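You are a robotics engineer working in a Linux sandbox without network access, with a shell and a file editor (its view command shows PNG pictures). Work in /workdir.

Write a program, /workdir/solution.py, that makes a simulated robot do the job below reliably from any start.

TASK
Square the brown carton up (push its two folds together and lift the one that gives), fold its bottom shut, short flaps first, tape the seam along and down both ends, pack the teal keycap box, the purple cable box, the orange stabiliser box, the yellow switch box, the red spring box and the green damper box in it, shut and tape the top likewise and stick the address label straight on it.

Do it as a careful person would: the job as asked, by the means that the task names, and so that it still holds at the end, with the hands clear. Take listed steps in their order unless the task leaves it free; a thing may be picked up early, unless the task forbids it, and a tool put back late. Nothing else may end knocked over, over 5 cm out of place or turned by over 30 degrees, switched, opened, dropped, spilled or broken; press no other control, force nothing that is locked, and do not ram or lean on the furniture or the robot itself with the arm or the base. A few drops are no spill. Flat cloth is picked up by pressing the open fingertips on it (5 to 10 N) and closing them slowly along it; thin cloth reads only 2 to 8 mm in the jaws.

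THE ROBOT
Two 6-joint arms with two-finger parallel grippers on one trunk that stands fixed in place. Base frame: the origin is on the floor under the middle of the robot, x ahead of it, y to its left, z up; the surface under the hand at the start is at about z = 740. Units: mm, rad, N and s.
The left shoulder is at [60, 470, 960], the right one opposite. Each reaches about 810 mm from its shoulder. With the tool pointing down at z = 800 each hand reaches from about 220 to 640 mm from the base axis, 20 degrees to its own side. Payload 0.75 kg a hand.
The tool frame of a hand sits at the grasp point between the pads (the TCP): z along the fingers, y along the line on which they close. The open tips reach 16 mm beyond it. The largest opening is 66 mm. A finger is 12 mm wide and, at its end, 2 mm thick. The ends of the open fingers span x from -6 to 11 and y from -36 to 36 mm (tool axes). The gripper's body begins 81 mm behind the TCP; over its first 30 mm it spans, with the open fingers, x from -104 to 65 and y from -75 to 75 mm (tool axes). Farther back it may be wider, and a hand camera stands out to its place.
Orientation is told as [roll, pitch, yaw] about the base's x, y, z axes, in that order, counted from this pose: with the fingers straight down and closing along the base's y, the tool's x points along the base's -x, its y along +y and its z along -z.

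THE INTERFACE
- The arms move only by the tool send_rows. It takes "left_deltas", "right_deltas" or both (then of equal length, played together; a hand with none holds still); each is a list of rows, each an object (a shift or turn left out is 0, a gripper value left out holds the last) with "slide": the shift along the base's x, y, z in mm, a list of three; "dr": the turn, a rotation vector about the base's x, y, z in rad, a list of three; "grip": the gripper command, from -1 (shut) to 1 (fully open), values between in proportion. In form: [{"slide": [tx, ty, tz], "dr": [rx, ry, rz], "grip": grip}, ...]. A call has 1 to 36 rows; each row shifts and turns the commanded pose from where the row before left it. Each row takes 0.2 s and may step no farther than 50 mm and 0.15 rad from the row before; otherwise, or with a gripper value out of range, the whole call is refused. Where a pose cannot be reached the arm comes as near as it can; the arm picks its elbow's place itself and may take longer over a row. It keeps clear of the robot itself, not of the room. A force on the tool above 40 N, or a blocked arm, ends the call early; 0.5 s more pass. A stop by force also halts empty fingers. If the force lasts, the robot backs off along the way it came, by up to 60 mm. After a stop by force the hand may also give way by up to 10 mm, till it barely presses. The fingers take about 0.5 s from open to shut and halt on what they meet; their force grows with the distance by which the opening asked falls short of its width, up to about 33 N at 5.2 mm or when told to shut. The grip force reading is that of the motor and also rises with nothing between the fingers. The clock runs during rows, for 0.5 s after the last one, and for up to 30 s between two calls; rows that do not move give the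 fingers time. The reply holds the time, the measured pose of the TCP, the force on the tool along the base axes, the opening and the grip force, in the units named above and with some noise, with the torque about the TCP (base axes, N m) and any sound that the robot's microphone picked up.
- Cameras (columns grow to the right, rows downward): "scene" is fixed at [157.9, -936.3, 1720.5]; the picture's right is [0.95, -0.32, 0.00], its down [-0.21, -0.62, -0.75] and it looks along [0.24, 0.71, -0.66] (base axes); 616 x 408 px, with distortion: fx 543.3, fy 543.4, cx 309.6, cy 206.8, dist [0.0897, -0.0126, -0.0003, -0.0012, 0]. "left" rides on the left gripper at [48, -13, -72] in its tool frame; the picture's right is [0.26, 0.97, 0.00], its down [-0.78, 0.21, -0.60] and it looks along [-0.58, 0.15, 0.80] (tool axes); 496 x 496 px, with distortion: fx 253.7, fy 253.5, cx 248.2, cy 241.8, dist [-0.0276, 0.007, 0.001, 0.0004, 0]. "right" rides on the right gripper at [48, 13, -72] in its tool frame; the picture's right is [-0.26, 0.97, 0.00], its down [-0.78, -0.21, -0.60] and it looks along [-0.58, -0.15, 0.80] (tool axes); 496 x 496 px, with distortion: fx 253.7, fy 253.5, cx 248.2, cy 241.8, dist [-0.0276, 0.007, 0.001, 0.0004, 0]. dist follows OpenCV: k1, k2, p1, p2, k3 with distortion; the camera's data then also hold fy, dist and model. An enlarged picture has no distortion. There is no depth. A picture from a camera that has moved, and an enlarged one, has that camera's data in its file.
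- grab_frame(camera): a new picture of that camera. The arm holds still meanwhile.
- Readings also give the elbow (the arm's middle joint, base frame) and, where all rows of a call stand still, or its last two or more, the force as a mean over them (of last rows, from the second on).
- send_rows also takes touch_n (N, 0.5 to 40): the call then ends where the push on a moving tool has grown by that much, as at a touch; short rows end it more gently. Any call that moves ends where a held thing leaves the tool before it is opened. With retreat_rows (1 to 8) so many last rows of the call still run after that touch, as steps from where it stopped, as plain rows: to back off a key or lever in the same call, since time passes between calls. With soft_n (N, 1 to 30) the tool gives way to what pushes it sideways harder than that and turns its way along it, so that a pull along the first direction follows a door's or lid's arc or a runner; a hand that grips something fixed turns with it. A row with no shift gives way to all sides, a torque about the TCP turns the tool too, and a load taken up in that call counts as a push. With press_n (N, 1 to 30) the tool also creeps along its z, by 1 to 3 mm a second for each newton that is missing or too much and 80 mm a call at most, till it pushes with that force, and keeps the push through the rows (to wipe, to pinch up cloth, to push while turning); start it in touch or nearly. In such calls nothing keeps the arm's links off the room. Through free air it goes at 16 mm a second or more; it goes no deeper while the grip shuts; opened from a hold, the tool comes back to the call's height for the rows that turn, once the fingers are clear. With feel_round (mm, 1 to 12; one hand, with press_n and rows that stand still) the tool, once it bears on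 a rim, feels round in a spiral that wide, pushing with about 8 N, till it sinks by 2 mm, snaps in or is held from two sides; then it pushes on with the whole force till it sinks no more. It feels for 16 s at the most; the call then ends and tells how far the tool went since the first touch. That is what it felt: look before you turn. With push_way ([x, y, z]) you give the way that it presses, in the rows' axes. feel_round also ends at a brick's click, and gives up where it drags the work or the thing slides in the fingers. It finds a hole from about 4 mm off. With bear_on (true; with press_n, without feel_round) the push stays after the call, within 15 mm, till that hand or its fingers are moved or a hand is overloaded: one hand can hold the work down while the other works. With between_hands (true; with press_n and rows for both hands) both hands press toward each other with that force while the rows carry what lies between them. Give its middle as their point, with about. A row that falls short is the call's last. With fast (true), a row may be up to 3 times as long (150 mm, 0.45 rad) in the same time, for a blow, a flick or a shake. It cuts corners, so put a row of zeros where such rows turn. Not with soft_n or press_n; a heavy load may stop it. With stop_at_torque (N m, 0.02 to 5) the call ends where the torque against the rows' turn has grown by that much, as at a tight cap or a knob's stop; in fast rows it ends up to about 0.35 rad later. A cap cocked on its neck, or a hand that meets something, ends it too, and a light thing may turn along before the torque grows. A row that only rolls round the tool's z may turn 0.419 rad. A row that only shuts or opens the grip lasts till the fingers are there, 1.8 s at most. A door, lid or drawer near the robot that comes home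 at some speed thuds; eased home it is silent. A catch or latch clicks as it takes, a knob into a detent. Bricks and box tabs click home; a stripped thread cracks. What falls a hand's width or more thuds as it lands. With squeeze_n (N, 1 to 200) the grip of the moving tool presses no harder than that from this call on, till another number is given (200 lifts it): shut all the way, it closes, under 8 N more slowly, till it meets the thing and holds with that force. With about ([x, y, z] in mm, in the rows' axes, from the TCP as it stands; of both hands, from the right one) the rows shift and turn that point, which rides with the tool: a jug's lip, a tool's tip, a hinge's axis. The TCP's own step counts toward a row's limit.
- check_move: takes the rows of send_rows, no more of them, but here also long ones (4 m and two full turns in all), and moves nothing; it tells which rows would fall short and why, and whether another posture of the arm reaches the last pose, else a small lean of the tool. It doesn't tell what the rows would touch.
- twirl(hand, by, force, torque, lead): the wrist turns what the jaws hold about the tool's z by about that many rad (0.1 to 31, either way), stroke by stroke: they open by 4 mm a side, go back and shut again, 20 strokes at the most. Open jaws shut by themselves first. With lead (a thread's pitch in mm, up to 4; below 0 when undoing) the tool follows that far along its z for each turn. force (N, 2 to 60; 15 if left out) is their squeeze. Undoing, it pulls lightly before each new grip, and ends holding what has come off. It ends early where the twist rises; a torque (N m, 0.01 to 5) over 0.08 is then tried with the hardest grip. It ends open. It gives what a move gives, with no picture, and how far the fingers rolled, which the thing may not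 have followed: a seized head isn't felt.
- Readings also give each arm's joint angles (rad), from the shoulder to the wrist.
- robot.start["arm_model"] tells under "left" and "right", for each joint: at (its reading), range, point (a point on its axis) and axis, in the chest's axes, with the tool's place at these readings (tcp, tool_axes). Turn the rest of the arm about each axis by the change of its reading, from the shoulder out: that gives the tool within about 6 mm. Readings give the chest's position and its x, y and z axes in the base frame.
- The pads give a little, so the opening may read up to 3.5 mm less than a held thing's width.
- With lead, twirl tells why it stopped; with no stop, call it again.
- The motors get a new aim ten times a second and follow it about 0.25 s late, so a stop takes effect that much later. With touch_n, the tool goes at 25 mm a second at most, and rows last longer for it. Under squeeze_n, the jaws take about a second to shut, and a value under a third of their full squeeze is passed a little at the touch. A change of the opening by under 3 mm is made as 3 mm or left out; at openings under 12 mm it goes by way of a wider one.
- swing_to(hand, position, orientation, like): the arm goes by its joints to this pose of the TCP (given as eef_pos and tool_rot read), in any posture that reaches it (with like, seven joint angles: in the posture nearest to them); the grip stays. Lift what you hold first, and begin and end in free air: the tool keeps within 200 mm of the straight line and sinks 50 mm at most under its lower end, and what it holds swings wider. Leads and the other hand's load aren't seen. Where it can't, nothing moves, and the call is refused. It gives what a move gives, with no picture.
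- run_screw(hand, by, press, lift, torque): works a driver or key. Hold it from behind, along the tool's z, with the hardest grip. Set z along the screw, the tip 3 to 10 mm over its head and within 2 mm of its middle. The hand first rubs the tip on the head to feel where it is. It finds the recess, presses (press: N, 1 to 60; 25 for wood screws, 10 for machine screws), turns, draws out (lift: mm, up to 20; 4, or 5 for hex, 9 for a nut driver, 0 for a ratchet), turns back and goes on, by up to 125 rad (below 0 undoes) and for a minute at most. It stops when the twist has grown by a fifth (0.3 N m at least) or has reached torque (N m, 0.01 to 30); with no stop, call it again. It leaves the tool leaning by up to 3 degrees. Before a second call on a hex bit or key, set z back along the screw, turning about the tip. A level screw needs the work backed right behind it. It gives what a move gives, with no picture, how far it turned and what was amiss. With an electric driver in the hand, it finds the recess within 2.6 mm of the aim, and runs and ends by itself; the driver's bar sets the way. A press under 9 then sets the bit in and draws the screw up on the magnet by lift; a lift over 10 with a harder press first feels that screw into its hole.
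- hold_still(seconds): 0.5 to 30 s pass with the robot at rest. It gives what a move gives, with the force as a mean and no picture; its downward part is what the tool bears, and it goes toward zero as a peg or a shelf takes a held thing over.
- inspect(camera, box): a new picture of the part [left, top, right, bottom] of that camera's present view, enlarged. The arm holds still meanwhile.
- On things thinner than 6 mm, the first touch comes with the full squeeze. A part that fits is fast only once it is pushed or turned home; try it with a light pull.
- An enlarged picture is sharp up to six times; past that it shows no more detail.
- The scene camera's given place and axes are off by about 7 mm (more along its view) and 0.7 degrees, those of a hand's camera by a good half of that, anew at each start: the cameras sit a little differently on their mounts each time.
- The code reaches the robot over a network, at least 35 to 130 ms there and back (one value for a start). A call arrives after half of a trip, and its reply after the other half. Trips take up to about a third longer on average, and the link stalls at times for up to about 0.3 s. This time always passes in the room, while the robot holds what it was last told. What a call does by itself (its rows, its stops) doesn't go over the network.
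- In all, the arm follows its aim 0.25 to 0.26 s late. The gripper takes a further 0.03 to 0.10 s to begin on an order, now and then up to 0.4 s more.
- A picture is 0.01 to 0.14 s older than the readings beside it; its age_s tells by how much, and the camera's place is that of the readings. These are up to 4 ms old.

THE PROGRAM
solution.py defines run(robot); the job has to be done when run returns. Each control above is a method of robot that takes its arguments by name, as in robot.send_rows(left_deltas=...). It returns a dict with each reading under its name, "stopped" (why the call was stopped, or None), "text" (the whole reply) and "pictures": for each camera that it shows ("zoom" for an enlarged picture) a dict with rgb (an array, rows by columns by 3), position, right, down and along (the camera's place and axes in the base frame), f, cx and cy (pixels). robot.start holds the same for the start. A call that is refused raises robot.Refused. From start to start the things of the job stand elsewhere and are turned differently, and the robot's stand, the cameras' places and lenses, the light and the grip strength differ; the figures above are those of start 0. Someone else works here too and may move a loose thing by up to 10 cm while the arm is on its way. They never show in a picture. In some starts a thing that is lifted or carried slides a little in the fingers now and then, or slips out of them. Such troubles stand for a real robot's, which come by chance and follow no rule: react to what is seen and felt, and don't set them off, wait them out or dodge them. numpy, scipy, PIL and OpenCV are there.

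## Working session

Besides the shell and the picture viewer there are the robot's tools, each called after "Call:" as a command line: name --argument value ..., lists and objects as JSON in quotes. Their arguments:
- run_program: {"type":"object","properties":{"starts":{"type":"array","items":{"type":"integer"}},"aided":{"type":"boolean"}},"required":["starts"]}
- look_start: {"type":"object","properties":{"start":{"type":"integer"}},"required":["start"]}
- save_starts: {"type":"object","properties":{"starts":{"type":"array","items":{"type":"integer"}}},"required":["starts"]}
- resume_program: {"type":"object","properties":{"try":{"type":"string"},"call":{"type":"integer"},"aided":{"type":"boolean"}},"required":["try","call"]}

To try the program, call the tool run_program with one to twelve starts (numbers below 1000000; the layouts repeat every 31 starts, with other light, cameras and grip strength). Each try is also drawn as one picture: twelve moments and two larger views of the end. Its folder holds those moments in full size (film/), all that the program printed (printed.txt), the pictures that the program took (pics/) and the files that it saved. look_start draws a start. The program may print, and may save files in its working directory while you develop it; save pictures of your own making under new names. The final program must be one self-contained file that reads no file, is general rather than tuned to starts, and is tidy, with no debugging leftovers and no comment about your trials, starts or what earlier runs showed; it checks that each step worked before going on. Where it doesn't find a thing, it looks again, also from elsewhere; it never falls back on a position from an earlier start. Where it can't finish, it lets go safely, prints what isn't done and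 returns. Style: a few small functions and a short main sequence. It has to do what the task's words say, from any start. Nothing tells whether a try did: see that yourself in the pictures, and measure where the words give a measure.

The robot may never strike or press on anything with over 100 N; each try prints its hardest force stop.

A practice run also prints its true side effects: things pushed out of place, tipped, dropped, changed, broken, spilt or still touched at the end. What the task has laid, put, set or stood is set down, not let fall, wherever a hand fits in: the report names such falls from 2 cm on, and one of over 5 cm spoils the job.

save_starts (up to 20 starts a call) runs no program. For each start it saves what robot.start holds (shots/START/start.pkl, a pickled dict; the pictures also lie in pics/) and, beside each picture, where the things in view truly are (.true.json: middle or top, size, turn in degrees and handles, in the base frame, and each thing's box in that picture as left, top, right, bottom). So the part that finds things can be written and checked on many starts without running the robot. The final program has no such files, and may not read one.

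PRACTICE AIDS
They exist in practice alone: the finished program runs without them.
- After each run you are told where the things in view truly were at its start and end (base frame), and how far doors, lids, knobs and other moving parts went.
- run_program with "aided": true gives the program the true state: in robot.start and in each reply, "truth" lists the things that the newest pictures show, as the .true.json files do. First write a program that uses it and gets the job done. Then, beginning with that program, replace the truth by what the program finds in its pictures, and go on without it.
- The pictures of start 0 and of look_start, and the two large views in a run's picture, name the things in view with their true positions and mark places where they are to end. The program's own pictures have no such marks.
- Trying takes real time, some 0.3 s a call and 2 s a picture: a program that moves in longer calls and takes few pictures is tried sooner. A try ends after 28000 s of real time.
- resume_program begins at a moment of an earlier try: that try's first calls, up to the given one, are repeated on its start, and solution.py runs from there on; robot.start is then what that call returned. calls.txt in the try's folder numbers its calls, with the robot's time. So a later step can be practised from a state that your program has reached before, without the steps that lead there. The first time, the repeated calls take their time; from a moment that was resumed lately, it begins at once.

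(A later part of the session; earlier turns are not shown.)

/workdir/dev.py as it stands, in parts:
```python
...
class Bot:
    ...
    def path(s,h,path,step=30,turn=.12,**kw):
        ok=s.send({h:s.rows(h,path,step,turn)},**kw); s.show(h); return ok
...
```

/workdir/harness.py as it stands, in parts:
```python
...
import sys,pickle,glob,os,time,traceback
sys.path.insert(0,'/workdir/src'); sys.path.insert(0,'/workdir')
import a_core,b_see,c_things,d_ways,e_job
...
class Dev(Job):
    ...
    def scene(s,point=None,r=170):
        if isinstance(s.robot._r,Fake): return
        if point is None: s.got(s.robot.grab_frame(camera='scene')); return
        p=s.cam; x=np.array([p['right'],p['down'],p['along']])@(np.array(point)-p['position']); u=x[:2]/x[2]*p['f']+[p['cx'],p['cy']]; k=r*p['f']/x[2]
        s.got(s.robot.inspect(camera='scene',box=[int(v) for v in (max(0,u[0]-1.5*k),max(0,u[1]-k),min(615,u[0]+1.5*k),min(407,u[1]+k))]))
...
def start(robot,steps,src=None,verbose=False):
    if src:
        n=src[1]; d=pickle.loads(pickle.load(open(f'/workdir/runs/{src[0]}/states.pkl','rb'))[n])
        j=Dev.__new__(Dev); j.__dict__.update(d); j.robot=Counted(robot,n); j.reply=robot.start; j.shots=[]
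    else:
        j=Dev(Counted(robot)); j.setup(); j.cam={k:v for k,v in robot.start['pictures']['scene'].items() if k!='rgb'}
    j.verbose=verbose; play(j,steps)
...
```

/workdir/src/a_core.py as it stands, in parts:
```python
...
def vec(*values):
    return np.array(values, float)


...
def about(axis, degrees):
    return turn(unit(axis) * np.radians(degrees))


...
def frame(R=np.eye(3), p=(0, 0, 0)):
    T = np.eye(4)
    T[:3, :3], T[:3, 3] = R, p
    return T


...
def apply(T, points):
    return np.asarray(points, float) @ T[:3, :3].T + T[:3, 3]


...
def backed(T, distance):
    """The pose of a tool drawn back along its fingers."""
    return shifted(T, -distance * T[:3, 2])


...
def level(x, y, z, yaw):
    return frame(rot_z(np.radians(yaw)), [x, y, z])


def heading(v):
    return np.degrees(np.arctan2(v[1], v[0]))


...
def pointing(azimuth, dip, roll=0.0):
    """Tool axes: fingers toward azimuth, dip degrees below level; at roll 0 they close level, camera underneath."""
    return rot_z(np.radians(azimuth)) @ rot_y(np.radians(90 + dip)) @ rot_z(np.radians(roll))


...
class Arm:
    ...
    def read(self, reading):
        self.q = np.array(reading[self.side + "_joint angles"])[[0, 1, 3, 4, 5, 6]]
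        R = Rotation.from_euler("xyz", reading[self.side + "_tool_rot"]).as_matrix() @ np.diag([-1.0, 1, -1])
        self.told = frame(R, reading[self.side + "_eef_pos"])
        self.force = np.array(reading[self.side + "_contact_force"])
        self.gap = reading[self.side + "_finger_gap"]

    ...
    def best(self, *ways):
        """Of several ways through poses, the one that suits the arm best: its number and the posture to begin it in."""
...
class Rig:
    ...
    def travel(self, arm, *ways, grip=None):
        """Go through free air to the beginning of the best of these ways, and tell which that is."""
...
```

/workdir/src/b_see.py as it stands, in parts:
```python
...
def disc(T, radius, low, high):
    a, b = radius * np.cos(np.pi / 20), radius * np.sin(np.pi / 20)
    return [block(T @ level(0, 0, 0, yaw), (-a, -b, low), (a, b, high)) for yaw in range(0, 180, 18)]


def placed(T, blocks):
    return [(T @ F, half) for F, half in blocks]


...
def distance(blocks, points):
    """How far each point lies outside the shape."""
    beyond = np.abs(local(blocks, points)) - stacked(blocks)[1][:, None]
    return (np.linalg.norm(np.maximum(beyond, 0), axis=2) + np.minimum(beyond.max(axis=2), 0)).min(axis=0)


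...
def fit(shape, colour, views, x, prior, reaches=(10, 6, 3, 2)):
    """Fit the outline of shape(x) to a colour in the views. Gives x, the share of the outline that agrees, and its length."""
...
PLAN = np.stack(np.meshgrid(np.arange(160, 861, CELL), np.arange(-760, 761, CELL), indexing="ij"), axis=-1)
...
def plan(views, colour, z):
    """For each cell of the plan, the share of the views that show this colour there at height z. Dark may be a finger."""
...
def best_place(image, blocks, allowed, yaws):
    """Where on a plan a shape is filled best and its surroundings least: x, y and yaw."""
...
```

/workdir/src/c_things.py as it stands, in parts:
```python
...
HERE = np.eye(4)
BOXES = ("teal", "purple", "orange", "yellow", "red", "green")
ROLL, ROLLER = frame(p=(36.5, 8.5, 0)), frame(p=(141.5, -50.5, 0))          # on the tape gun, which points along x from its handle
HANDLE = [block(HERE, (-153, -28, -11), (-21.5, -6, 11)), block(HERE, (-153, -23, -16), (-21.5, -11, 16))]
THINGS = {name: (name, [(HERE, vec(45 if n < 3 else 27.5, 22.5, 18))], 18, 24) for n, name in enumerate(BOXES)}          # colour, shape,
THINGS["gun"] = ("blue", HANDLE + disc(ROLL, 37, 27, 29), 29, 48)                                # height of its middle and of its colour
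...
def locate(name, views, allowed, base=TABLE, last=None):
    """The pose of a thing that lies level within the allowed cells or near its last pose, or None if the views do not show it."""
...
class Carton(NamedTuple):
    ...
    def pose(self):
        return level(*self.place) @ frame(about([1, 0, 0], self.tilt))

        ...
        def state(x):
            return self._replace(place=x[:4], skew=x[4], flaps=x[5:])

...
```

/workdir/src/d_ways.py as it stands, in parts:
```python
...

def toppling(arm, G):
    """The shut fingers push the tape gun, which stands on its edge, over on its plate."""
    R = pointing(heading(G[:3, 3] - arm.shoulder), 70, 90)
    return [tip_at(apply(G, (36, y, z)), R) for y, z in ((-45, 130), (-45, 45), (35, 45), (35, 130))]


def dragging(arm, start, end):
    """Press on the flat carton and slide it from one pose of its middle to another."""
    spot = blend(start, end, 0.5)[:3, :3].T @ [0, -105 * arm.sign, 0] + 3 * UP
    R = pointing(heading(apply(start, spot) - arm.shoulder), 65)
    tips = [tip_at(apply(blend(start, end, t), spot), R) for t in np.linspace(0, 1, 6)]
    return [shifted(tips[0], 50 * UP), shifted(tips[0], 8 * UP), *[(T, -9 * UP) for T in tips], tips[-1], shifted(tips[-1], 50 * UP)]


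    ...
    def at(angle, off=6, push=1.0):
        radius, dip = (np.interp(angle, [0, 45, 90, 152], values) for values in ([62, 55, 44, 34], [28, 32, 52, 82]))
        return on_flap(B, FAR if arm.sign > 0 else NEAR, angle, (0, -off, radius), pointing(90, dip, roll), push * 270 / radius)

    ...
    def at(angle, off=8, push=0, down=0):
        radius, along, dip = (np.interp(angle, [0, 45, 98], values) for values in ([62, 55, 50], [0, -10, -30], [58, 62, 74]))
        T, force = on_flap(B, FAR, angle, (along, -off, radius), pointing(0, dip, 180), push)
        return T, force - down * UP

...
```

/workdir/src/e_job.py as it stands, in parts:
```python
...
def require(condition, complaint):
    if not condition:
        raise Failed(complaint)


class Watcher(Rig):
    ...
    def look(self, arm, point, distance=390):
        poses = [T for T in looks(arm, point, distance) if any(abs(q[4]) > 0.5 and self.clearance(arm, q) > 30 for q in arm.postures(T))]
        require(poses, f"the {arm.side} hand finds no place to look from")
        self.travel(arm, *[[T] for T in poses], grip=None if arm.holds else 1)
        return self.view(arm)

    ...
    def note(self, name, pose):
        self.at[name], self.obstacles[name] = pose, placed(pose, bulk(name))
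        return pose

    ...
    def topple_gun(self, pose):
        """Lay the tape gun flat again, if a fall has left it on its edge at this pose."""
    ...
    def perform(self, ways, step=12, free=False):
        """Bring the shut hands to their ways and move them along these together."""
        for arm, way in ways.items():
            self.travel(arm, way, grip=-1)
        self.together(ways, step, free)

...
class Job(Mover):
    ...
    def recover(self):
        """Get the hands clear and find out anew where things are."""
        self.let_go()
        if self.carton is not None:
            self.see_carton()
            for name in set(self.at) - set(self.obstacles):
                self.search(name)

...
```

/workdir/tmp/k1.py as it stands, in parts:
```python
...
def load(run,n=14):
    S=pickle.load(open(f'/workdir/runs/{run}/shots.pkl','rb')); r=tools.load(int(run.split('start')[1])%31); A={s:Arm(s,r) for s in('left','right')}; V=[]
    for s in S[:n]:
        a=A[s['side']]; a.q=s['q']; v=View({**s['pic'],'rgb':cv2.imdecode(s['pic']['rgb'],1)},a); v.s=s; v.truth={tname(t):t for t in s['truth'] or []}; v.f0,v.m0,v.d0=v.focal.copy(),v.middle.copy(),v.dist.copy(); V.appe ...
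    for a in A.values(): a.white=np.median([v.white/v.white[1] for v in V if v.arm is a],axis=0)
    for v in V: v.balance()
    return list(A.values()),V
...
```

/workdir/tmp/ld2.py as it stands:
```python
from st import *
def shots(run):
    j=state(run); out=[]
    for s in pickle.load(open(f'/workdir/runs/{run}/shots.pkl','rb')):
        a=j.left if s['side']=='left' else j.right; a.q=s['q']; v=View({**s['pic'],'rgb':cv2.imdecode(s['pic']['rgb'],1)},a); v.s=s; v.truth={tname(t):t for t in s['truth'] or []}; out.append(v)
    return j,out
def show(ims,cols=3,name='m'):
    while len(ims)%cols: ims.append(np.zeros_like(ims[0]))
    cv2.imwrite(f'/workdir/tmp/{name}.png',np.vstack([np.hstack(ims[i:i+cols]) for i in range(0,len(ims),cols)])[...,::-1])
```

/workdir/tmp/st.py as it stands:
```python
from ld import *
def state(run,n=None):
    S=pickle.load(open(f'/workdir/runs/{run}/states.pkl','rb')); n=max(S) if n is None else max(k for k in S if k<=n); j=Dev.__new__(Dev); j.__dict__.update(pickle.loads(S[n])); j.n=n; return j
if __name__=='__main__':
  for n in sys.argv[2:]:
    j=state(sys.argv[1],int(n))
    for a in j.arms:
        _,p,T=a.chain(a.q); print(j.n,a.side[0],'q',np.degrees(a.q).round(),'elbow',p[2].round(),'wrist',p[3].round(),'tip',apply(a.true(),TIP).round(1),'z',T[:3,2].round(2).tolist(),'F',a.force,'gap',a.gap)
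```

```bash
cd /workdir; cat > tmp/ed.py <<'E'
def sub(f,a,b):
    f='/workdir/'+{'A':'src/a_core.py','B':'src/b_see.py','C':'src/c_things.py','D':'src/d_ways.py','J':'src/e_job.py','H':'harness.py'}.get(f,f)
    s=open(f).read(); assert s.count(a)==1,(f,a,s.count(a)); open(f,'w').write(s.replace(a,b))
E
cd tmp; python3 - <<'E'
from ed import sub
sub('J','''            if name == "gun" and views and self.topple_gun(locate("tipped gun", views, anywhere)):
                views, places = [], [self.at["gun"][:2, 3]] + places[1:]
            require(places, f"found no {name} thing")
            x, y = places.pop(0)
''','''            require(places, f"found no {name} thing")
            x, y = places.pop(0)
            tipped = locate("tipped gun", views[-1:], anywhere) if name == "gun" and views else None
            if tipped is not None:
                views, (x, y) = [], self.topple_gun(tipped)
''')
sub('J','''        """Lay the tape gun flat again, if a fall has left it on its edge at this pose."""
        if pose is not None:
            self.note("tipped gun", pose)
            self.perform({self.right: toppling(self.right, pose)}, 10, free=True)
            self.at["gun"] = self.at.pop("tipped gun") @ frame(p=(0, 80, -17))
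            del self.obstacles["tipped gun"]
        return pose is not None
''','''        """Lay the tape gun flat again after a fall has left it on its edge, and tell where to look for it."""
        self.perform({self.right: toppling(self.right, pose)}, 10, free=True)
        return apply(pose, [0, 80, 0])[:2]
''')
E
cd ..; python3 harness.py 18,15,20 2>&1 | grep -v "done at call" | cut -c1-200; cd tmp; python3 - <<'E'
import pickle
for r in ('092_start18','092_start20'):
    S=pickle.load(open(f'/workdir/runs/{r}/states.pkl','rb')); print([n for n in S if 183<n<196 or 315<n<342])
E
```

```text
--- start 18
      ! carry:213>take:155 {'lshelfload': 5}
      ! take:148>approach:142 {'rlimit': 9}
      ! carry:213>take:155 {'rlimit': 9}
  131   feel right 3.0
      ! stand_up:350>stand:342 {'rjump': 5}
      ! fold:358>perform:126 {'lcarton': 3, 'rcarton': 3}
      ! fold_short_flaps:364>fold:360 {'lcarton': 3, 'rcarton': 3}
      ! take:148>approach:138 {'rlimit': 11}
      ! take:148>approach:141 {'rlimit': 6}
      ! take:148>approach:141 {'rlimit': 6}
      ! take:148>approach:142 {'rlimit': 5, 'rshelf': -5}
      ! tape:400>take:155 {'rlimit': 5, 'rshelf': -5}
      ! put_back:175>put:166 {'rshelf': 9}
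      ! put_back:175>put:167 {'rshelf': -5}
      ! put_back:175>put:172 {'rshelf': -5}
      ! turn_over:447>move_carton:441 {'rlimit': 7, 'rshelf': 10}
      ! pack:462>put:167 {'lcarton': 9}
      ! pack:462>put:172 {'lcarton': 9}
      ! pack:462>put:167 {'lcarton': 9}
      ! pack:462>put:172 {'lcarton': 9}
      ! take:148>approach:142 {'lshelf': 10}
      ! pack:462>put:166 {'lcarton': 10}
      ! pack:462>put:167 {'lcarton': 10}
      ! pack:462>put:172 {'lcarton': 10}
      ! shut_top:470>perform:126 {'lcarton': 3, 'rcarton': 9}
      ! attempt:532>shut_top:472 {'lcarton': 3}
      ! shut_top:476>perform:126 {'lcarton': 3}
      ! shut_top:480>perform:126 {'rcarton': 3}
      ! attempt:532>shut_top:482 {'lcarton': 4, 'rcarton': 4}
      ! take:148>approach:142 {'rshelf': -5}
      ! tape:400>take:155 {'rshelf': -5}
      ! attempt:532>tape:406 {'lshelf': 11}
      ! attempt:532>tape:413 {'lshelf': 11}
      ! tape:420>roll:375 {'rshelfload': -4}
      ! cut_tape:389>roll:375 {'rshelfload': -7}
      ! cut_tape:391>roll:375 {'rshelfload': -7}
      ! put_back:175>put:160 {'rstretch': 2}
      ! put_back:175>put:166 {'rshelf': 9}
      ! put_back:175>put:167 {'rshelf': -5}
      ! put_back:175>put:172 {'rshelf': -5}
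  996 END
--- start 15
      ! take:148>approach:142 {'llimit': 5}
      ! carry:213>take:155 {'llimit': 5}
  114   feel right 3.0
      ! stand_up:350>stand:342 {'rjump': 0}
      ! fold:358>perform:126 {'lcarton': 3, 'rcarton': 3}
      ! fold_short_flaps:364>fold:360 {'lcarton': 3, 'rcarton': 3}
      ! take:148>approach:141 {'rthings': 9}
      ! take:148>approach:141 {'rthings': 9}
      ! take:148>approach:142 {'rthings': -10}
      ! tape:400>take:155 {'rthings': -10}
      ! put_back:175>put:166 {'rthings': 11}
      ! put_back:175>put:167 {'rthings': -10}
      ! put_back:175>put:172 {'rthings': -10}
      ! turn_over:447>move_carton:441 {'rlimit': 7, 'rshelf': 10}
      ! pack:462>put:167 {'lcarton': 9}
      ! pack:462>put:172 {'lcarton': 9}
      ! take:148>approach:142 {'lshelf': 10}
      ! pack:462>put:167 {'lcarton': 9}
      ! pack:462>put:172 {'lcarton': 9}
      ! pack:462>put:166 {'lcarton': 10}
      ! pack:462>put:167 {'lcarton': 10}
      ! pack:462>put:172 {'lcarton': 10}
      ! take:148>approach:142 {'lshelf': 10}
      ! shut_top:470>perform:126 {'lcarton': 3, 'rcarton': 9}
      ! attempt:532>shut_top:472 {'lcarton': 3}
      ! shut_top:476>perform:126 {'lcarton': 3}
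      ! shut_top:480>perform:126 {'rcarton': 3}
      ! attempt:532>shut_top:482 {'lcarton': 4, 'rcarton': 4}
      ! take:148>approach:142 {'rthings': -10}
      ! tape:400>take:155 {'rthings': -10}
      ! attempt:532>tape:406 {'lshelf': 11}
      ! attempt:532>tape:413 {'lshelf': 11}
      ! tape:420>roll:375 {'rshelfload': -4}
      ! cut_tape:389>roll:375 {'rshelfload': -7}
      ! cut_tape:391>roll:375 {'rshelfload': -7}
      ! put_back:175>put:166 {'rthings': 11}
      ! put_back:175>put:167 {'rthings': -3}
      ! put_back:175>put:172 {'rthings': -3}
  943 END
--- start 20
      ! attempt:532>survey:45 {'rstretch': 7}
   91   feel right 3.0
      ! square_up:324>break_open:293 {'lthings': 0}
      ! square_up:324>break_open:297 {'lthings': 0}
      ! square_up:327>bend_over:313 {'lthings': 11, 'lcarton': 3}
      ! square_up:327>bend_over:315 {'lcarton': 3}
      ! stand_up:350>stand:342 {'rjump': 3}
      ! fold:358>perform:126 {'lcarton': 3, 'rcarton': 3}
      ! fold_short_flaps:364>fold:360 {'lcarton': 3, 'rcarton': 3}
      ! take:148>approach:142 {'rshelf': 1}
      ! tape:400>take:155 {'rshelf': 1}
      ! put_back:175>put:167 {'rshelf': 1}
      ! put_back:175>put:172 {'rshelf': 1}
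      ! turn_over:447>move_carton:440 {'rlimit': 9}
      ! turn_over:447>move_carton:441 {'rlimit': 5, 'rshelf': 0, 'rthings': 10}
      ! turn_over:447>move_carton:442 {'rthings': -4}
      ! take:148>approach:142 {'lshelf': 10}
      ! pack:462>put:167 {'lcarton': 9}
      ! pack:462>put:172 {'lcarton': 9}
      ! pack:462>put:167 {'lcarton': 9}
      ! pack:462>put:172 {'lcarton': 9}
      ! take:148>approach:142 {'lshelf': 10}
      ! pack:462>put:166 {'lcarton': 10}
      ! pack:462>put:167 {'lcarton': 10}
      ! pack:462>put:172 {'lcarton': 10}
      ! take:148>approach:142 {'lshelf': 10}
      ! shut_top:470>perform:126 {'lcarton': 3, 'rcarton': 9}
      ! attempt:532>shut_top:472 {'lcarton': 3}
      ! shut_top:476>perform:126 {'lcarton': 3}
      ! shut_top:480>perform:126 {'rcarton': 3}
      ! attempt:532>shut_top:482 {'lcarton': 4, 'rcarton': 4}
      ! take:148>approach:142 {'rshelf': 1}
      ! tape:400>take:155 {'rshelf': 1}
      ! attempt:532>tape:406 {'lshelf': 11}
      ! attempt:532>tape:413 {'lshelf': 11}
      ! tape:420>roll:375 {'rshelfload': -4}
      ! cut_tape:389>roll:375 {'rshelfload': -7}
      ! cut_tape:391>roll:375 {'rshelfload': -7}
      ! put_back:175>put:167 {'rshelf': 1}
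      ! put_back:175>put:172 {'rshelf': 1}
  952 END
[185, 189, 191, 193, 195]
[184, 185, 187, 188, 190, 191, 192, 194, 317, 318, 320, 322, 323, 324, 326, 327, 328, 329, 331, 332, 334, 335, 337, 338, 339, 340]
```

```bash
cd /workdir; cat > solution.py <<'E'
import sys; sys.path.insert(0,'/workdir')
from harness import *
def run(robot): start(robot, [lambda j: j.recover(), lambda j: j.scene(vec(500,-400,760),200), 8, lambda j: j.scene(vec(500,-400,760),200)], src=('092_start18',189))
E
```

```text
(no output)
```

Call:
resume_program --try "092_start18" --call 189 --aided true

```text
start 18: the program ran to its end; ended at 520 s after 21 calls; force stops 0; side effects: none; picture: runs/093_start18/film.png
truly, at the start (base frame, mm): brown carton middle [426.0, -24.0, 742.0], turned -101.0 degrees; teal keycap box middle [305.0, 229.0, 758.0], turned -162.0 degrees; brown carton inside top [384.0, -16.0, 823.0], turned -101.0 degrees; purple cable box middle [423.0, 200.0, 758.0], turned -156.0 degrees; orange stabiliser box middle [627.0, -110.0, 758.0], turned -27.0 degrees; yellow switch box middle [634.0, 213.0, 758.0], turned 19.0 degrees; red spring box middle [604.0, 334.0, 758.0], turned 84.0 degrees; green damper box middle [538.0, 241.0, 758.0], turned 18.0 degrees; address label middle [486.0, -563.0, 815.0], turned -89.0 degrees; brown carton back bottom flap middle [308.0, -164.0, 751.0], turned to 0.0 degrees (shut 90.0, open 0.0); brown carton back wall middle [395.0, -181.0, 751.0], turned to 178.0 degrees (shut 90.0, open 0.0); brown carton right bottom flap middle [305.0, -199.0, 745.0], turned to -0.0 degrees (shut 90.0, open 0.0); brown carton right wall middle [388.0, -216.0, 745.0], turned to 2.0 degrees (shut 90.0, open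 0.0); brown carton left bottom flap middle [349.0, 27.0, 748.0], turned to 0.0 degrees (shut 90.0, open 0.0); brown carton front bottom flap middle [339.0, -7.0, 742.0], turned to 0.0 degrees (shut 90.0, open 0.0); brown carton left wall middle [433.0, 10.0, 748.0], turned to 2.0 degrees (shut 90.0, open 0.0)
truly, at the end (base frame, mm): brown carton middle [350.0, -97.0, 869.0], turned -22.0 degrees; teal keycap box middle [364.0, 337.0, 758.0], turned -180.0 degrees; orange stabiliser box middle [466.0, 339.0, 758.0], turned 0.0 degrees; yellow switch box middle [634.0, 213.0, 758.0], turned 19.0 degrees; red spring box middle [604.0, 334.0, 758.0], turned 84.0 degrees; green damper box middle [538.0, 241.0, 758.0], turned 18.0 degrees; address label middle [486.0, -563.0, 815.0], turned -89.0 degrees; palm cover middle [541.0, 465.0, 752.0], turned -95.0 degrees; click button middle [611.0, 443.0, 758.0], turned -90.0 degrees; click button middle [611.0, 487.0, 758.0], turned -90.0 degrees; button holder middle [611.0, 465.0, 747.0], turned -90.0 degrees; trackball ball middle [681.0, 465.0, 766.0], turned -90.0 degrees; ball stand middle [681.0, 465.0, 744.0], turned -90.0 degrees; trackball base middle [631.0, 610.0, 754.0], turned -90.0 degrees; brown carton front bottom flap middle [365.0, -59.0, 917.0], turned to 90.3 degrees (shut 90.0, open 0.0); blue tape gun middle [539.0, -461.0, 786.0], turned 0.0 degrees
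truly, parts that move: brown carton back bottom flap turns from 90 (shut) to 0 (open) degrees: 0 at the start, -2 to 90.3 on the way, 90.3 at the end; brown carton back wall turns from 90 (shut) to 0 (open) degrees: 178 at the start, 45 to 178 on the way, 92.4 at the end; brown carton right bottom flap turns from 90 (shut) to 0 (open) degrees: -0 at the start, -0 to 149.5 on the way, 90 at the end; brown carton right wall turns from 90 (shut) to 0 (open) degrees: 2 at the start, 2 to 135 on the way, 87.6 at the end; brown carton left bottom flap turns from 90 (shut) to 0 (open) degrees: 0 at the start, 0 to 149.1 on the way, 90 at the end; brown carton front bottom flap turns from 90 (shut) to 0 (open) degrees: 0 at the start, 0 to 90.3 on the way, 90.3 at the end; brown carton left wall turns from 90 (shut) to 0 (open) degrees: 2 at the start, 2 to 96.6 on the way, 87.6 at the end; brown carton back top flap turns from 90 (shut) to 0 (open) degrees: 0 at the start, 0 to 1 on the way, 1 at the end
  482   carton [381. -23. 870. -22.] skew 88 [90. 92. 90. 92.] [0.78] | err [ 1.02 -1.65  0.66] [-0.01 -0.   -0.26] skew 88 bb90 fb90 lb90 rb90
  520 CRASH Failed('found no gun thing') require:15 < search:72 < recover:239 < <lambda>:3 < play:178
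```

```bash
cd /workdir; sed -n 62,84p src/e_job.py; cd tmp; cat > g8.py <<'E'
from ld2 import *
import time
j,V=shots('093_start18')
anywhere=np.maximum.accumulate(j.table)&(PLAN[...,0]<770)
import c_things
f0=c_things.fit
def f(*a,**k):
    r=f0(*a,**k); print('   ',np.round(r[0]),round(r[1],2),r[2]); return r
c_things.fit=f
for v in V:
    print(v.s['t'],v.s['side'],locate('tipped gun',[v],anywhere) is not None)
show([v.rgb.astype(np.uint8) for v in V[:6]])
E
python3 g8.py
```

```text
        self.adopt(max((carton.match(views) for carton in cartons), key=lambda found: found[0])[1])

    def search(self, name, views=()):
        """Find a thing anywhere on the table, looking from more and more places."""
        views, anywhere = list(views), np.maximum.accumulate(self.table) & (PLAN[..., 0] < 770)
        places = ([self.at[name][:2, 3]] if name in self.at else []) + SEARCH
        while True:
            pose = locate(name, views, anywhere, TABLE, self.at.get(name)) if views else None
            if pose is not None:
                return self.note(name, pose)
            require(places, f"found no {name} thing")
            x, y = places.pop(0)
            tipped = locate("tipped gun", views[-1:], anywhere) if name == "gun" and views else None
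            if tipped is not None:
                views, (x, y) = [], self.topple_gun(tipped)
            views.append(self.look(self.arms[int(y < 0)], vec(x, y, TABLE), 380))

    def topple_gun(self, pose):
        """Lay the tape gun flat again after a fall has left it on its edge, and tell where to look for it."""
        self.perform({self.right: toppling(self.right, pose)}, 10, free=True)
        return apply(pose, [0, 80, 0])[:2]

    def recheck(self, arm, name):
    [298.  13. 787.  72.] 0.29 30
478.3 left False
    [501.  81. 786. 331.] 0.37 32
482.2 right False
    [ 492. -460.  787.  359.] 0.37 37
487.2 right False
    [380.  68. 786. 135.] 0.16 4
491.9 left False
    [ 458. -449.  787.  165.] 0.31 21
495.2 right False
    [305.  60. 785.  67.] 0.13 13
499.4 left False
    [439. -17. 786.  26.] 0.02 4
503.8 right False
    [ 699. -108.  786.  135.] 0.06 2
509.3 left False
    [588. 346. 786. 265.] 0.17 25
514.6 left False
    [ 504. -464.  787.  358.] 0.46 44
519.9 right True
```

```bash
cd /workdir/tmp; python3 - <<'E'
from ed import sub
sub('C','''THINGS["tipped gun"] = ("blue tape", placed(frame(about([0, 1, 0], -7) @ about([1, 0, 0], 90)), HANDLE + disc(ROLL, 54, -21, 27)), 46, 55)
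''','')
sub('C','name.endswith("gun")','name == "gun"')
sub('C','''class Carton(NamedTuple):''','''def locate_tipped_gun(view, allowed):
    """The pose of the tape gun if it stands on its edge. The handle gives the place, the roll the way round."""
    blocks = placed(frame(about([0, 1, 0], -7) @ about([1, 0, 0], 90)), HANDLE + disc(ROLL, 54, -21, 27))
    x, y, yaw = best_place(plan([view], "blue", TABLE + 25), [(HERE, vec(66, 16, 11))], allowed, range(0, 180, 6))
    fits = [fit(lambda p: placed(level(*p), blocks), "blue tape", [view], [*apply(level(x, y, TABLE, way), [87, 0, 46]), way],
                [10, 10, 1, 12], (14, 8, 4, 2)) for way in (yaw, yaw + 180)]
    p, share, length = max(fits, key=lambda found: found[1] * found[2])
    return level(*p) if share > 0.42 and length > 25 else None


class Carton(NamedTuple):''')
sub('J','for name in (*BOXES, "gun", "label", "flat carton"):','for name in THINGS:')
sub('J','locate("tipped gun", views[-1:], anywhere)','locate_tipped_gun(views[-1], anywhere)')
E
cat > g8.py <<'E'
from ld2 import *
import c_things
f0=c_things.fit
def f(*a,**k):
    r=f0(*a,**k); print('   ',np.round(r[0]),round(r[1],2),r[2],end=''); return r
c_things.fit=f
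for run in ('093_start18','092_start18'):
  j,V=shots(run)
  anywhere=np.maximum.accumulate(j.table)&(PLAN[...,0]<770)
  for v in [v for v in V if 473<v.s['t']<525]:
    print('',v.s['t'],v.s['side'],locate_tipped_gun(v,anywhere) is not None)
E
python3 g8.py
```

```text
    [ 371. -429.  786.  161.] 0.29 18    [ 533. -491.  786.  346.] 0.57 26 478.3 left True
    [ 153. -599.  786.  174.] 0.0 0    [ 327. -617.  786.  354.] 0.0 0 482.2 right False
    [ 541. -462.  786.    0.] 0.69 59    [ 365. -453.  786.  174.] 0.23 26 487.2 right True
    [ 153. -599.  786.  174.] 0.0 0    [ 327. -617.  786.  354.] 0.0 0 491.9 left False
    [ 361. -451.  786.  173.] 0.23 26    [ 540. -466.  786.  358.] 0.66 44 495.2 right True
    [ 579. -551.  786.  118.] 0.1 8    [ 691. -692.  786.  334.] 0.27 10 499.4 left False
    [ 153. -599.  786.  174.] 0.0 0    [ 327. -617.  786.  354.] 0.0 0 503.8 right False
    [ 153. -599.  786.  174.] 0.0 0    [ 327. -617.  786.  354.] 0.0 0 509.3 left False
    [ 153. -599.  786.  174.] 0.0 0    [ 327. -617.  786.  354.] 0.0 0 514.6 left False
    [ 540. -464.  786.   -1.] 0.66 56    [ 352. -456.  786.  176.] 0.25 28 519.9 right True
    [ 373. -428.  786.  159.] 0.36 22    [ 536. -490.  786.  347.] 0.56 27 476.0 left True
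    [ 153. -599.  786.  174.] 0.0 0    [ 327. -617.  786.  354.] 0.0 0 480.1 right False
    [ 541. -462.  786.    0.] 0.69 59    [ 361. -452.  786.  173.] 0.23 26 485.0 right True
    [ 153. -599.  786.  174.] 0.0 0    [ 327. -617.  786.  354.] 0.0 0 488.7 left False
    [ 358. -449.  786.  171.] 0.24 28    [ 540. -467.  786.  358.] 0.65 42 491.2 right True
    [ 570. -571.  786.  124.] 0.12 4    [ 701. -681.  786.  333.] 0.29 11 494.5 left False
    [ 153. -599.  786.  174.] 0.0 0    [ 327. -617.  786.  354.] 0.0 0 498.2 right False
    [ 153. -599.  786.  174.] 0.0 0    [ 327. -617.  786.  354.] 0.0 0 502.9 left False
    [ 153. -599.  786.  174.] 0.0 0    [ 327. -617.  786.  354.] 0.0 0 507.1 left False
    [ 541. -464.  786.   -1.] 0.79 64    [ 354. -456.  786.  176.] 0.26 29 511.5 right True
    [ 363. -434.  786.  169.] 0.33 23    [ 540. -458.  786.  360.] 0.63 45 516.4 left True
    [ 153. -599.  786.  174.] 0.0 0    [ 327. -617.  786.  354.] 0.0 0 520.0 right False
    [ 541. -461.  786.    0.] 0.78 142    [ 370. -472.  786.  185.] 0.2 32 523.3 right True
```

```bash
cd /workdir/tmp; python3 - <<'E'
from ed import sub
sub('C','''    return level(*p) if share > 0.42 and length > 25 else None


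class Carton''','''    return level(*p) if share > 0.5 and length > 35 else None


class Carton''')
E
```

```text
(no output)
```

Call:
resume_program --try "092_start18" --call 189 --aided true

```text
start 18: the program ran to its end; ended at 639 s after 66 calls; force stops 0; side effects: none; picture: runs/094_start18/film.png
truly, at the start (base frame, mm): brown carton middle [426.0, -24.0, 742.0], turned -101.0 degrees; teal keycap box middle [305.0, 229.0, 758.0], turned -162.0 degrees; brown carton inside top [384.0, -16.0, 823.0], turned -101.0 degrees; purple cable box middle [423.0, 200.0, 758.0], turned -156.0 degrees; orange stabiliser box middle [627.0, -110.0, 758.0], turned -27.0 degrees; yellow switch box middle [634.0, 213.0, 758.0], turned 19.0 degrees; red spring box middle [604.0, 334.0, 758.0], turned 84.0 degrees; green damper box middle [538.0, 241.0, 758.0], turned 18.0 degrees; address label middle [486.0, -563.0, 815.0], turned -89.0 degrees; brown carton back bottom flap middle [308.0, -164.0, 751.0], turned to 0.0 degrees (shut 90.0, open 0.0); brown carton back wall middle [395.0, -181.0, 751.0], turned to 178.0 degrees (shut 90.0, open 0.0); brown carton right bottom flap middle [305.0, -199.0, 745.0], turned to -0.0 degrees (shut 90.0, open 0.0); brown carton right wall middle [388.0, -216.0, 745.0], turned to 2.0 degrees (shut 90.0, open 0.0); brown carton left bottom flap middle [349.0, 27.0, 748.0], turned to 0.0 degrees (shut 90.0, open 0.0); brown carton front bottom flap middle [339.0, -7.0, 742.0], turned to 0.0 degrees (shut 90.0, open 0.0); brown carton left wall middle [433.0, 10.0, 748.0], turned to 2.0 degrees (shut 90.0, open 0.0)
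truly, at the end (base frame, mm): brown carton middle [350.0, -97.0, 869.0], turned -22.0 degrees; brown carton inside top [380.0, -21.0, 911.0], turned -22.0 degrees; purple cable box middle [290.0, 274.0, 758.0], turned 133.0 degrees; orange stabiliser box middle [466.0, 339.0, 758.0], turned 0.0 degrees; yellow switch box middle [634.0, 213.0, 758.0], turned 19.0 degrees; red spring box middle [604.0, 334.0, 758.0], turned 84.0 degrees; green damper box middle [538.0, 241.0, 758.0], turned 18.0 degrees; address label middle [486.0, -563.0, 815.0], turned -89.0 degrees; blue tape gun middle [505.0, -349.0, 786.0], turned 42.0 degrees; label feeder middle [512.0, -563.0, 777.0], turned -89.0 degrees; brown carton left bottom flap middle [312.0, 5.0, 913.0], turned to 90.0 degrees (shut 90.0, open 0.0); brown carton back bottom flap middle [402.0, 15.0, 917.0], turned to 90.3 degrees (shut 90.0, open 0.0); brown carton left wall middle [275.0, 22.0, 869.0], turned to 87.6 degrees (shut 90.0, open 0.0); brown carton front bottom flap middle [365.0, -59.0, 917.0], turned to 90.3 degrees (shut 90.0, open 0.0); brown carton back wall middle [417.0, 52.0, 869.0], turned to 92.4 degrees (shut 90.0, open 0.0); brown carton right bottom flap middle [454.0, -49.0, 913.0], turned to 90.0 degrees (shut 90.0, open 0.0)
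truly, parts that move: brown carton back bottom flap turns from 90 (shut) to 0 (open) degrees: 0 at the start, 0 to 90.3 on the way, 90.3 at the end; brown carton back wall turns from 90 (shut) to 0 (open) degrees: 178 at the start, 92.4 to 178 on the way, 92.4 at the end; brown carton right bottom flap turns from 90 (shut) to 0 (open) degrees: -0 at the start, -0 to 90 on the way, 90 at the end; brown carton right wall turns from 90 (shut) to 0 (open) degrees: 2 at the start, 2 to 87.6 on the way, 87.6 at the end; brown carton left bottom flap turns from 90 (shut) to 0 (open) degrees: 0 at the start, 0 to 90 on the way, 90 at the end; brown carton front bottom flap turns from 90 (shut) to 0 (open) degrees: 0 at the start, 0 to 90.3 on the way, 90.3 at the end; brown carton left wall turns from 90 (shut) to 0 (open) degrees: 2 at the start, 2 to 87.6 on the way, 87.6 at the end; brown carton left top flap turns from 90 (shut) to 0 (open) degrees: -0 at the start, -0 to -0 on the way, -0 at the end
  482   carton [382. -22. 870. -22.] skew 88 [90. 92. 90. 92.] [0.77] | err [ 1.19 -1.63  0.82] [-0.01 -0.   -0.24] skew 88 bb90 fb90 lb90 rb90
  520   note gun [ 498. -338.  769.] err [ -9.59  11.15 -17.  ] -2.9
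  528 MISHAP at call 207 require:15 < recheck:88 < approach:140 < take:148 < return_gun:431
Mishap: the gun thing is gone
  533   carton [382. -23. 870. -22.] skew 88 [90. 92. 90. 92.] [0.76] | err [ 1.67 -1.85  0.6 ] [-0.05 -0.06 -0.27] skew 88 bb90 fb90 lb90 rb90
  539   note gun [ 498. -339.  769.] err [ -9.31  10.15 -17.  ] -3.0
  547 MISHAP at call 215 require:15 < recheck:88 < approach:140 < take:148 < return_gun:431
Mishap: the gun thing is gone
  552   carton [382. -22. 870. -22.] skew 88 [90. 92. 90. 92.] [0.75] | err [ 1.4  -1.52  0.66] [-0.01 -0.   -0.29] skew 88 bb90 fb90 lb90 rb90
  557   note gun [ 497. -338.  769.] err [-10.71  11.02 -17.  ] -2.5
  565 MISHAP at call 223 require:15 < recheck:88 < approach:140 < take:148 < return_gun:431
Mishap: the gun thing is gone
  570   carton [382. -22. 870. -22.] skew 88 [90. 92. 90. 92.] [0.77] | err [ 1.46 -1.61  0.59] [-0.05 -0.06 -0.23] skew 88 bb90 fb90 lb90 rb90
  576   note gun [ 497. -340.  769.] err [-10.39   9.63 -17.  ] -3.0
  583 MISHAP at call 231 require:15 < recheck:88 < approach:140 < take:148 < return_gun:431
Mishap: the gun thing is gone
  588   carton [382. -22. 870. -22.] skew 88 [90. 92. 90. 92.] [0.76] | err [ 1.43 -1.48  0.95] [-0.01 -0.   -0.25] skew 88 bb90 fb90 lb90 rb90
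  594   note gun [ 497. -339.  769.] err [-10.54  10.48 -17.  ] -2.8
  602 MISHAP at call 239 require:15 < recheck:88 < approach:140 < take:148 < return_gun:431
Mishap: the gun thing is gone
  607   carton [382. -23. 869. -22.] skew 88 [90. 92. 90. 92.] [0.75] | err [ 1.47 -1.71  0.45] [-0.01 -0.   -0.25] skew 88 bb90 fb90 lb90 rb90
  612   note gun [ 497. -339.  769.] err [-10.31   9.86 -17.  ] -2.9
  620 MISHAP at call 247 require:15 < recheck:88 < approach:140 < take:148 < return_gun:431
Mishap: the gun thing is gone
  626   carton [382. -22. 870. -22.] skew 88 [90. 92. 90. 92.] [0.74] | err [ 1.17 -1.56  0.74] [-0.01 -0.   -0.26] skew 88 bb90 fb90 lb90 rb90
  631   note gun [ 497. -339.  769.] err [-10.28  10.16 -17.  ] -3.0
  639 MISHAP at call 255 require:15 < recheck:88 < approach:140 < take:148 < return_gun:431
Mishap: the gun thing is gone
  639 GAVE UP put the tape gun back
```

```bash
cd /workdir/tmp; python3 - <<'E'
from ed import sub
s=open('/workdir/src/c_things.py').read(); a=s[s.index('def locate_tipped_gun'):s.index('class Carton')]
sub('C',a,'''def locate_tipped_gun(view, allowed):
    """The pose of the tape gun if it stands on its edge rather than lies flat. The handle gives the place, the roll the rest."""
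    blocks, fits = HANDLE + disc(ROLL, 54, -21, 27), []
    x, y, yaw = best_place(plan([view], "blue", TABLE + 27), [(HERE, vec(66, 14, 11))], allowed, range(0, 180, 6))
    for way, (rest, middle) in product((yaw, yaw + 180), ((HERE, (87, 17, 29)), (ON_EDGE, (87, 0, 46)))):
        guess = [*apply(level(x, y, TABLE, way), middle), way]
        fits.append((*fit(lambda p: placed(level(*p) @ rest, blocks), "blue tape", [view], guess, [10, 10, 1, 12], (14, 8, 4, 2)), rest))
    p, share, length, rest = max(fits, key=lambda found: found[1] * found[2])
    return level(*p) if rest is ON_EDGE and share > 0.5 and length > 35 else None


''')
sub('C','''THINGS = {name''','''ON_EDGE = frame(about([0, 1, 0], -7) @ about([1, 0, 0], 90))          # the gun standing on its roller and the end of its handle
THINGS = {name''')
s=open('/workdir/src/d_ways.py').read(); a=s[s.index('def toppling'):s.index('def dragging')]
sub('D',a,'''def righting(G, roll):
    """Take the tape gun that stands on its edge by the handle, and lean it so far that it settles on its plate."""
    def at(lean, lift):
        return G @ frame(about([1, 0, 0], -lean) @ pointing(0, 55, roll), (-42, 0, lift - 20))

    return [backed(at(0, 0), 90), at(0, 0), at(0, 40), at(55, 50), at(55, 24), backed(at(55, 24), 60), backed(at(30, 70), 80)]


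''')
s=open('/workdir/src/e_job.py').read(); a=s[s.index('            tipped = locate_tipped'):s.index('    def recheck')]
sub('J',a,'''            views.append(self.look(self.arms[int(y < 0)], vec(x, y, TABLE), 380))
            tipped = locate_tipped_gun(views[-1], anywhere) if name == "gun" else None
            if tipped is not None:
                self.lay_gun_flat(tipped)
                views = [self.look(self.right, tipped[:3, 3], 380)]

    def lay_gun_flat(self, pose):
        """Right the tape gun after a fall has left it on its edge."""
        ways = [righting(pose, roll) for roll in (0, 180)]
        way = ways[self.travel(self.right, *ways, grip=1)]
        for poses, grip in ((way[1:2], -1), (way[2:5], 1)):
            self.go(self.right, *poses, step=10)
            self.grip(self.right, grip)
        self.go(self.right, *way[5:], free=True)

''')
E
cat > g8.py <<'E'
from ld2 import *
for run,lo,hi in (('094_start18',473,580),('092_start18',0,30),('092_start18',360,380),('091_start8',0,30)):
  j,V=shots(run)
  anywhere=np.maximum.accumulate(j.table)&(PLAN[...,0]<770)
  print(run,[(round(v.s['t']),None if p is None else (p[:2,3].round().tolist(),round(heading(p[:3,0])))) for v in V if lo<v.s['t']<hi and v.s['side']=='right' for p in [locate_tipped_gun(v,anywhere)]])
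j=state('094_start18')
for G in (level(540,-461,786,0),level(505,-349,786,42),level(500,-200,786,-30)):
    print(j.right.best(*[righting(G,r) for r in (0,180)]),[min(apply(T,BODY)[:,2].min()-740 for T in righting(G,r)).round() for r in (0,180)])
E
python3 g8.py
```

```text
094_start18 [(482, None), (487, ([541.0, -462.0], 0)), (503, ([532.0, -402.0], 21)), (520, ([505.0, -350.0], 43)), (528, ([504.0, -350.0], 43)), (533, None), (539, ([505.0, -349.0], 43)), (547, ([505.0, -350.0], 43)), (552, None), (557, ([505.0, -350.0], 43)), (565, ([503.0, -351.0], 43)), (570, None), (576, ([505.0, -350.0], 43))]
092_start18 [(3, None), (6, None), (9, None), (13, None), (17, None), (20, None), (24, None)]
092_start18 [(360, None), (368, None), (371, None), (380, None)]
091_start8 [(3, None), (6, None), (9, None), (13, None), (17, None), (20, None), (24, None)]
(0, array([ 0.04,  0.13,  2.41,  1.32, -0.04, -1.29])) [np.float64(17.0), np.float64(17.0)]
(0, array([-0.06,  0.17,  2.34, -1.95, -0.47,  1.3 ])) [np.float64(17.0), np.float64(17.0)]Traceback (most recent call last):
  File "/workdir/tmp/g8.py", line 8, in <module>
    print(j.right.best(*[righting(G,r) for r in (0,180)]),[min(apply(T,BODY)[:,2].min()-740 for T in righting(G,r)).round() for r in (0,180)])
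          ~~~~~~~~~~~~^^^^^^^^^^^^^^^^^^^^^^^^^^^^^^^^^^^
  File "/workdir/src/a_core.py", line 270, in best
    raise Failed(f"the {self.side} arm cannot reach {np.round(ways[0][-1][:3, 3])}")
a_core.Failed: the right arm cannot reach [ 440. -128.  893.]
```

```bash
cd /workdir/tmp; python3 - <<'E'
from ed import sub
sub('D','def righting(G, roll):','def righting(G, dip, roll):')
sub('D','pointing(0, 55, roll), (-42, 0, lift - 20))','pointing(0, dip, roll), (-45, 0, lift - 20))')
sub('J','ways = [righting(pose, roll) for roll in (0, 180)]','ways = [righting(pose, dip, roll) for dip in (60, 80) for roll in (0, 180)]')
E
cat > g8.py <<'E'
from ld2 import *
j=state('094_start18')
for G in (level(540,-461,786,0),level(505,-349,786,42),level(500,-200,786,-30),level(500,-200,786,20),level(500,-250,786,-20)):
    W=[righting(G,d,r) for d in (60,80) for r in (0,180)]
    try: print(j.right.best(*W),[min(apply(T,BODY)[:,2].min()-740 for T in w).round() for w in W],[distance(placed(G@ON_EDGE,HANDLE+disc(ROLL,54,-29,27)),apply(w[1],BODY)).min().round() for w in W])
    except Failed as e: print(e)
E
python3 g8.py
```

```text
(2, array([ 0.03,  0.28,  1.93, -0.02,  0.73,  0.04])) [np.float64(20.0), np.float64(20.0), np.float64(31.0), np.float64(31.0)] [np.float64(33.0), np.float64(33.0), np.float64(30.0), np.float64(3.0)]
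(2, array([ 0.16,  0.27,  1.96,  0.13,  0.76, -0.66])) [np.float64(20.0), np.float64(20.0), np.float64(31.0), np.float64(31.0)] [np.float64(33.0), np.float64(33.0), np.float64(30.0), np.float64(3.0)]
the right arm cannot reach [ 444. -128.  896.]
(2, array([ 0.6 ,  0.39,  1.76, -0.07,  0.81,  0.3 ])) [np.float64(20.0), np.float64(20.0), np.float64(31.0), np.float64(31.0)] [np.float64(33.0), np.float64(33.0), np.float64(30.0), np.float64(3.0)]
(0, array([ 0.84,  0.36,  1.95, -0.74,  0.74,  1.72])) [np.float64(20.0), np.float64(20.0), np.float64(31.0), np.float64(31.0)] [np.float64(33.0), np.float64(33.0), np.float64(30.0), np.float64(3.0)]
```

Call:
resume_program --try "092_start18" --call 189 --aided true

```text
start 18: the program ran to its end; ended at 493 s after 9 calls; force stops 1, the hardest at 40 N; side effects: post label feed is still touched; picture: runs/095_start18/film.png
truly, at the start (base frame, mm): brown carton middle [426.0, -24.0, 742.0], turned -101.0 degrees; teal keycap box middle [305.0, 229.0, 758.0], turned -162.0 degrees; brown carton inside top [384.0, -16.0, 823.0], turned -101.0 degrees; purple cable box middle [423.0, 200.0, 758.0], turned -156.0 degrees; orange stabiliser box middle [627.0, -110.0, 758.0], turned -27.0 degrees; yellow switch box middle [634.0, 213.0, 758.0], turned 19.0 degrees; red spring box middle [604.0, 334.0, 758.0], turned 84.0 degrees; green damper box middle [538.0, 241.0, 758.0], turned 18.0 degrees; address label middle [486.0, -563.0, 815.0], turned -89.0 degrees; brown carton back bottom flap middle [308.0, -164.0, 751.0], turned to 0.0 degrees (shut 90.0, open 0.0); brown carton back wall middle [395.0, -181.0, 751.0], turned to 178.0 degrees (shut 90.0, open 0.0); brown carton right bottom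 flap middle [305.0, -199.0, 745.0], turned to -0.0 degrees (shut 90.0, open 0.0); brown carton right wall middle [388.0, -216.0, 745.0], turned to 2.0 degrees (shut 90.0, open 0.0); brown carton left bottom flap middle [349.0, 27.0, 748.0], turned to 0.0 degrees (shut 90.0, open 0.0); brown carton front bottom flap middle [339.0, -7.0, 742.0], turned to 0.0 degrees (shut 90.0, open 0.0); brown carton left wall middle [433.0, 10.0, 748.0], turned to 2.0 degrees (shut 90.0, open 0.0)
truly, at the end (base frame, mm): brown carton middle [350.0, -97.0, 869.0], turned -22.0 degrees; brown carton inside top [380.0, -21.0, 911.0], turned -22.0 degrees; purple cable box middle [290.0, 274.0, 758.0], turned 133.0 degrees; yellow switch box middle [634.0, 213.0, 758.0], turned 19.0 degrees; red spring box middle [604.0, 334.0, 758.0], turned 84.0 degrees; green damper box middle [538.0, 241.0, 758.0], turned 18.0 degrees; address label middle [486.0, -563.0, 815.0], turned -89.0 degrees; blue tape gun middle [539.0, -461.0, 786.0], turned 0.0 degrees; label feeder middle [512.0, -563.0, 777.0], turned -89.0 degrees; brown carton left bottom flap middle [312.0, 5.0, 913.0], turned to 90.0 degrees (shut 90.0, open 0.0); brown carton back bottom flap middle [402.0, 15.0, 917.0], turned to 90.3 degrees (shut 90.0, open 0.0); brown carton left wall middle [275.0, 22.0, 869.0], turned to 87.6 degrees (shut 90.0, open 0.0); brown carton front bottom flap middle [365.0, -59.0, 917.0], turned to 90.3 degrees (shut 90.0, open 0.0); brown carton back wall middle [417.0, 52.0, 869.0], turned to 92.4 degrees (shut 90.0, open 0.0); brown carton right bottom flap middle [454.0, -49.0, 913.0], turned to 90.0 degrees (shut 90.0, open 0.0); brown carton left top flap middle [275.0, 22.0, 784.0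], turned to -0.0 degrees (shut 90.0, open 0.0)
truly, parts that move: brown carton back bottom flap turns from 90 (shut) to 0 (open) degrees: 0 at the start, 0 to 90.3 on the way, 90.3 at the end; brown carton back wall turns from 90 (shut) to 0 (open) degrees: 178 at the start, 92.4 to 178 on the way, 92.4 at the end; brown carton right bottom flap turns from 90 (shut) to 0 (open) degrees: -0 at the start, -0 to 90 on the way, 90 at the end; brown carton right wall turns from 90 (shut) to 0 (open) degrees: 2 at the start, 2 to 87.6 on the way, 87.6 at the end; brown carton left bottom flap turns from 90 (shut) to 0 (open) degrees: 0 at the start, 0 to 90 on the way, 90 at the end; brown carton front bottom flap turns from 90 (shut) to 0 (open) degrees: 0 at the start, 0 to 90.3 on the way, 90.3 at the end; brown carton left wall turns from 90 (shut) to 0 (open) degrees: 2 at the start, 2 to 87.6 on the way, 87.6 at the end; brown carton left top flap turns from 90 (shut) to 0 (open) degrees: -0 at the start, -0 to -0 on the way, -0 at the end
  482   carton [381. -22. 870. -22.] skew 88 [90. 92. 90. 92.] [0.76] | err [ 1.24 -1.74  0.77] [-0.05 -0.06 -0.2 ] skew 88 bb90 fb90 lb90 rb90
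  493    >> 198 stopped in row 10 (right hand): the force on the tool passed its limit at 40 N (the readings are from after the stop); the command
  493 CRASH Failed('stopped in row 10 (right hand): the force on the tool passed its limit at 40 N (the readings are from after the stop)') send:309 < send:54 < play:322 < play:62 < together:346 < go:349
```

```bash
cd /workdir/tmp; python3 - <<'E'
from ed import sub
sub('D','pointing(0, dip, roll), (-45, 0, lift - 20))','pointing(0, dip, roll), (-55, 0, lift - 19))')
sub('J','self.travel(self.right, *ways, grip=1)]','self.travel(self.right, *ways, grip=0.42)]')
E
```

```text
(no output)
```

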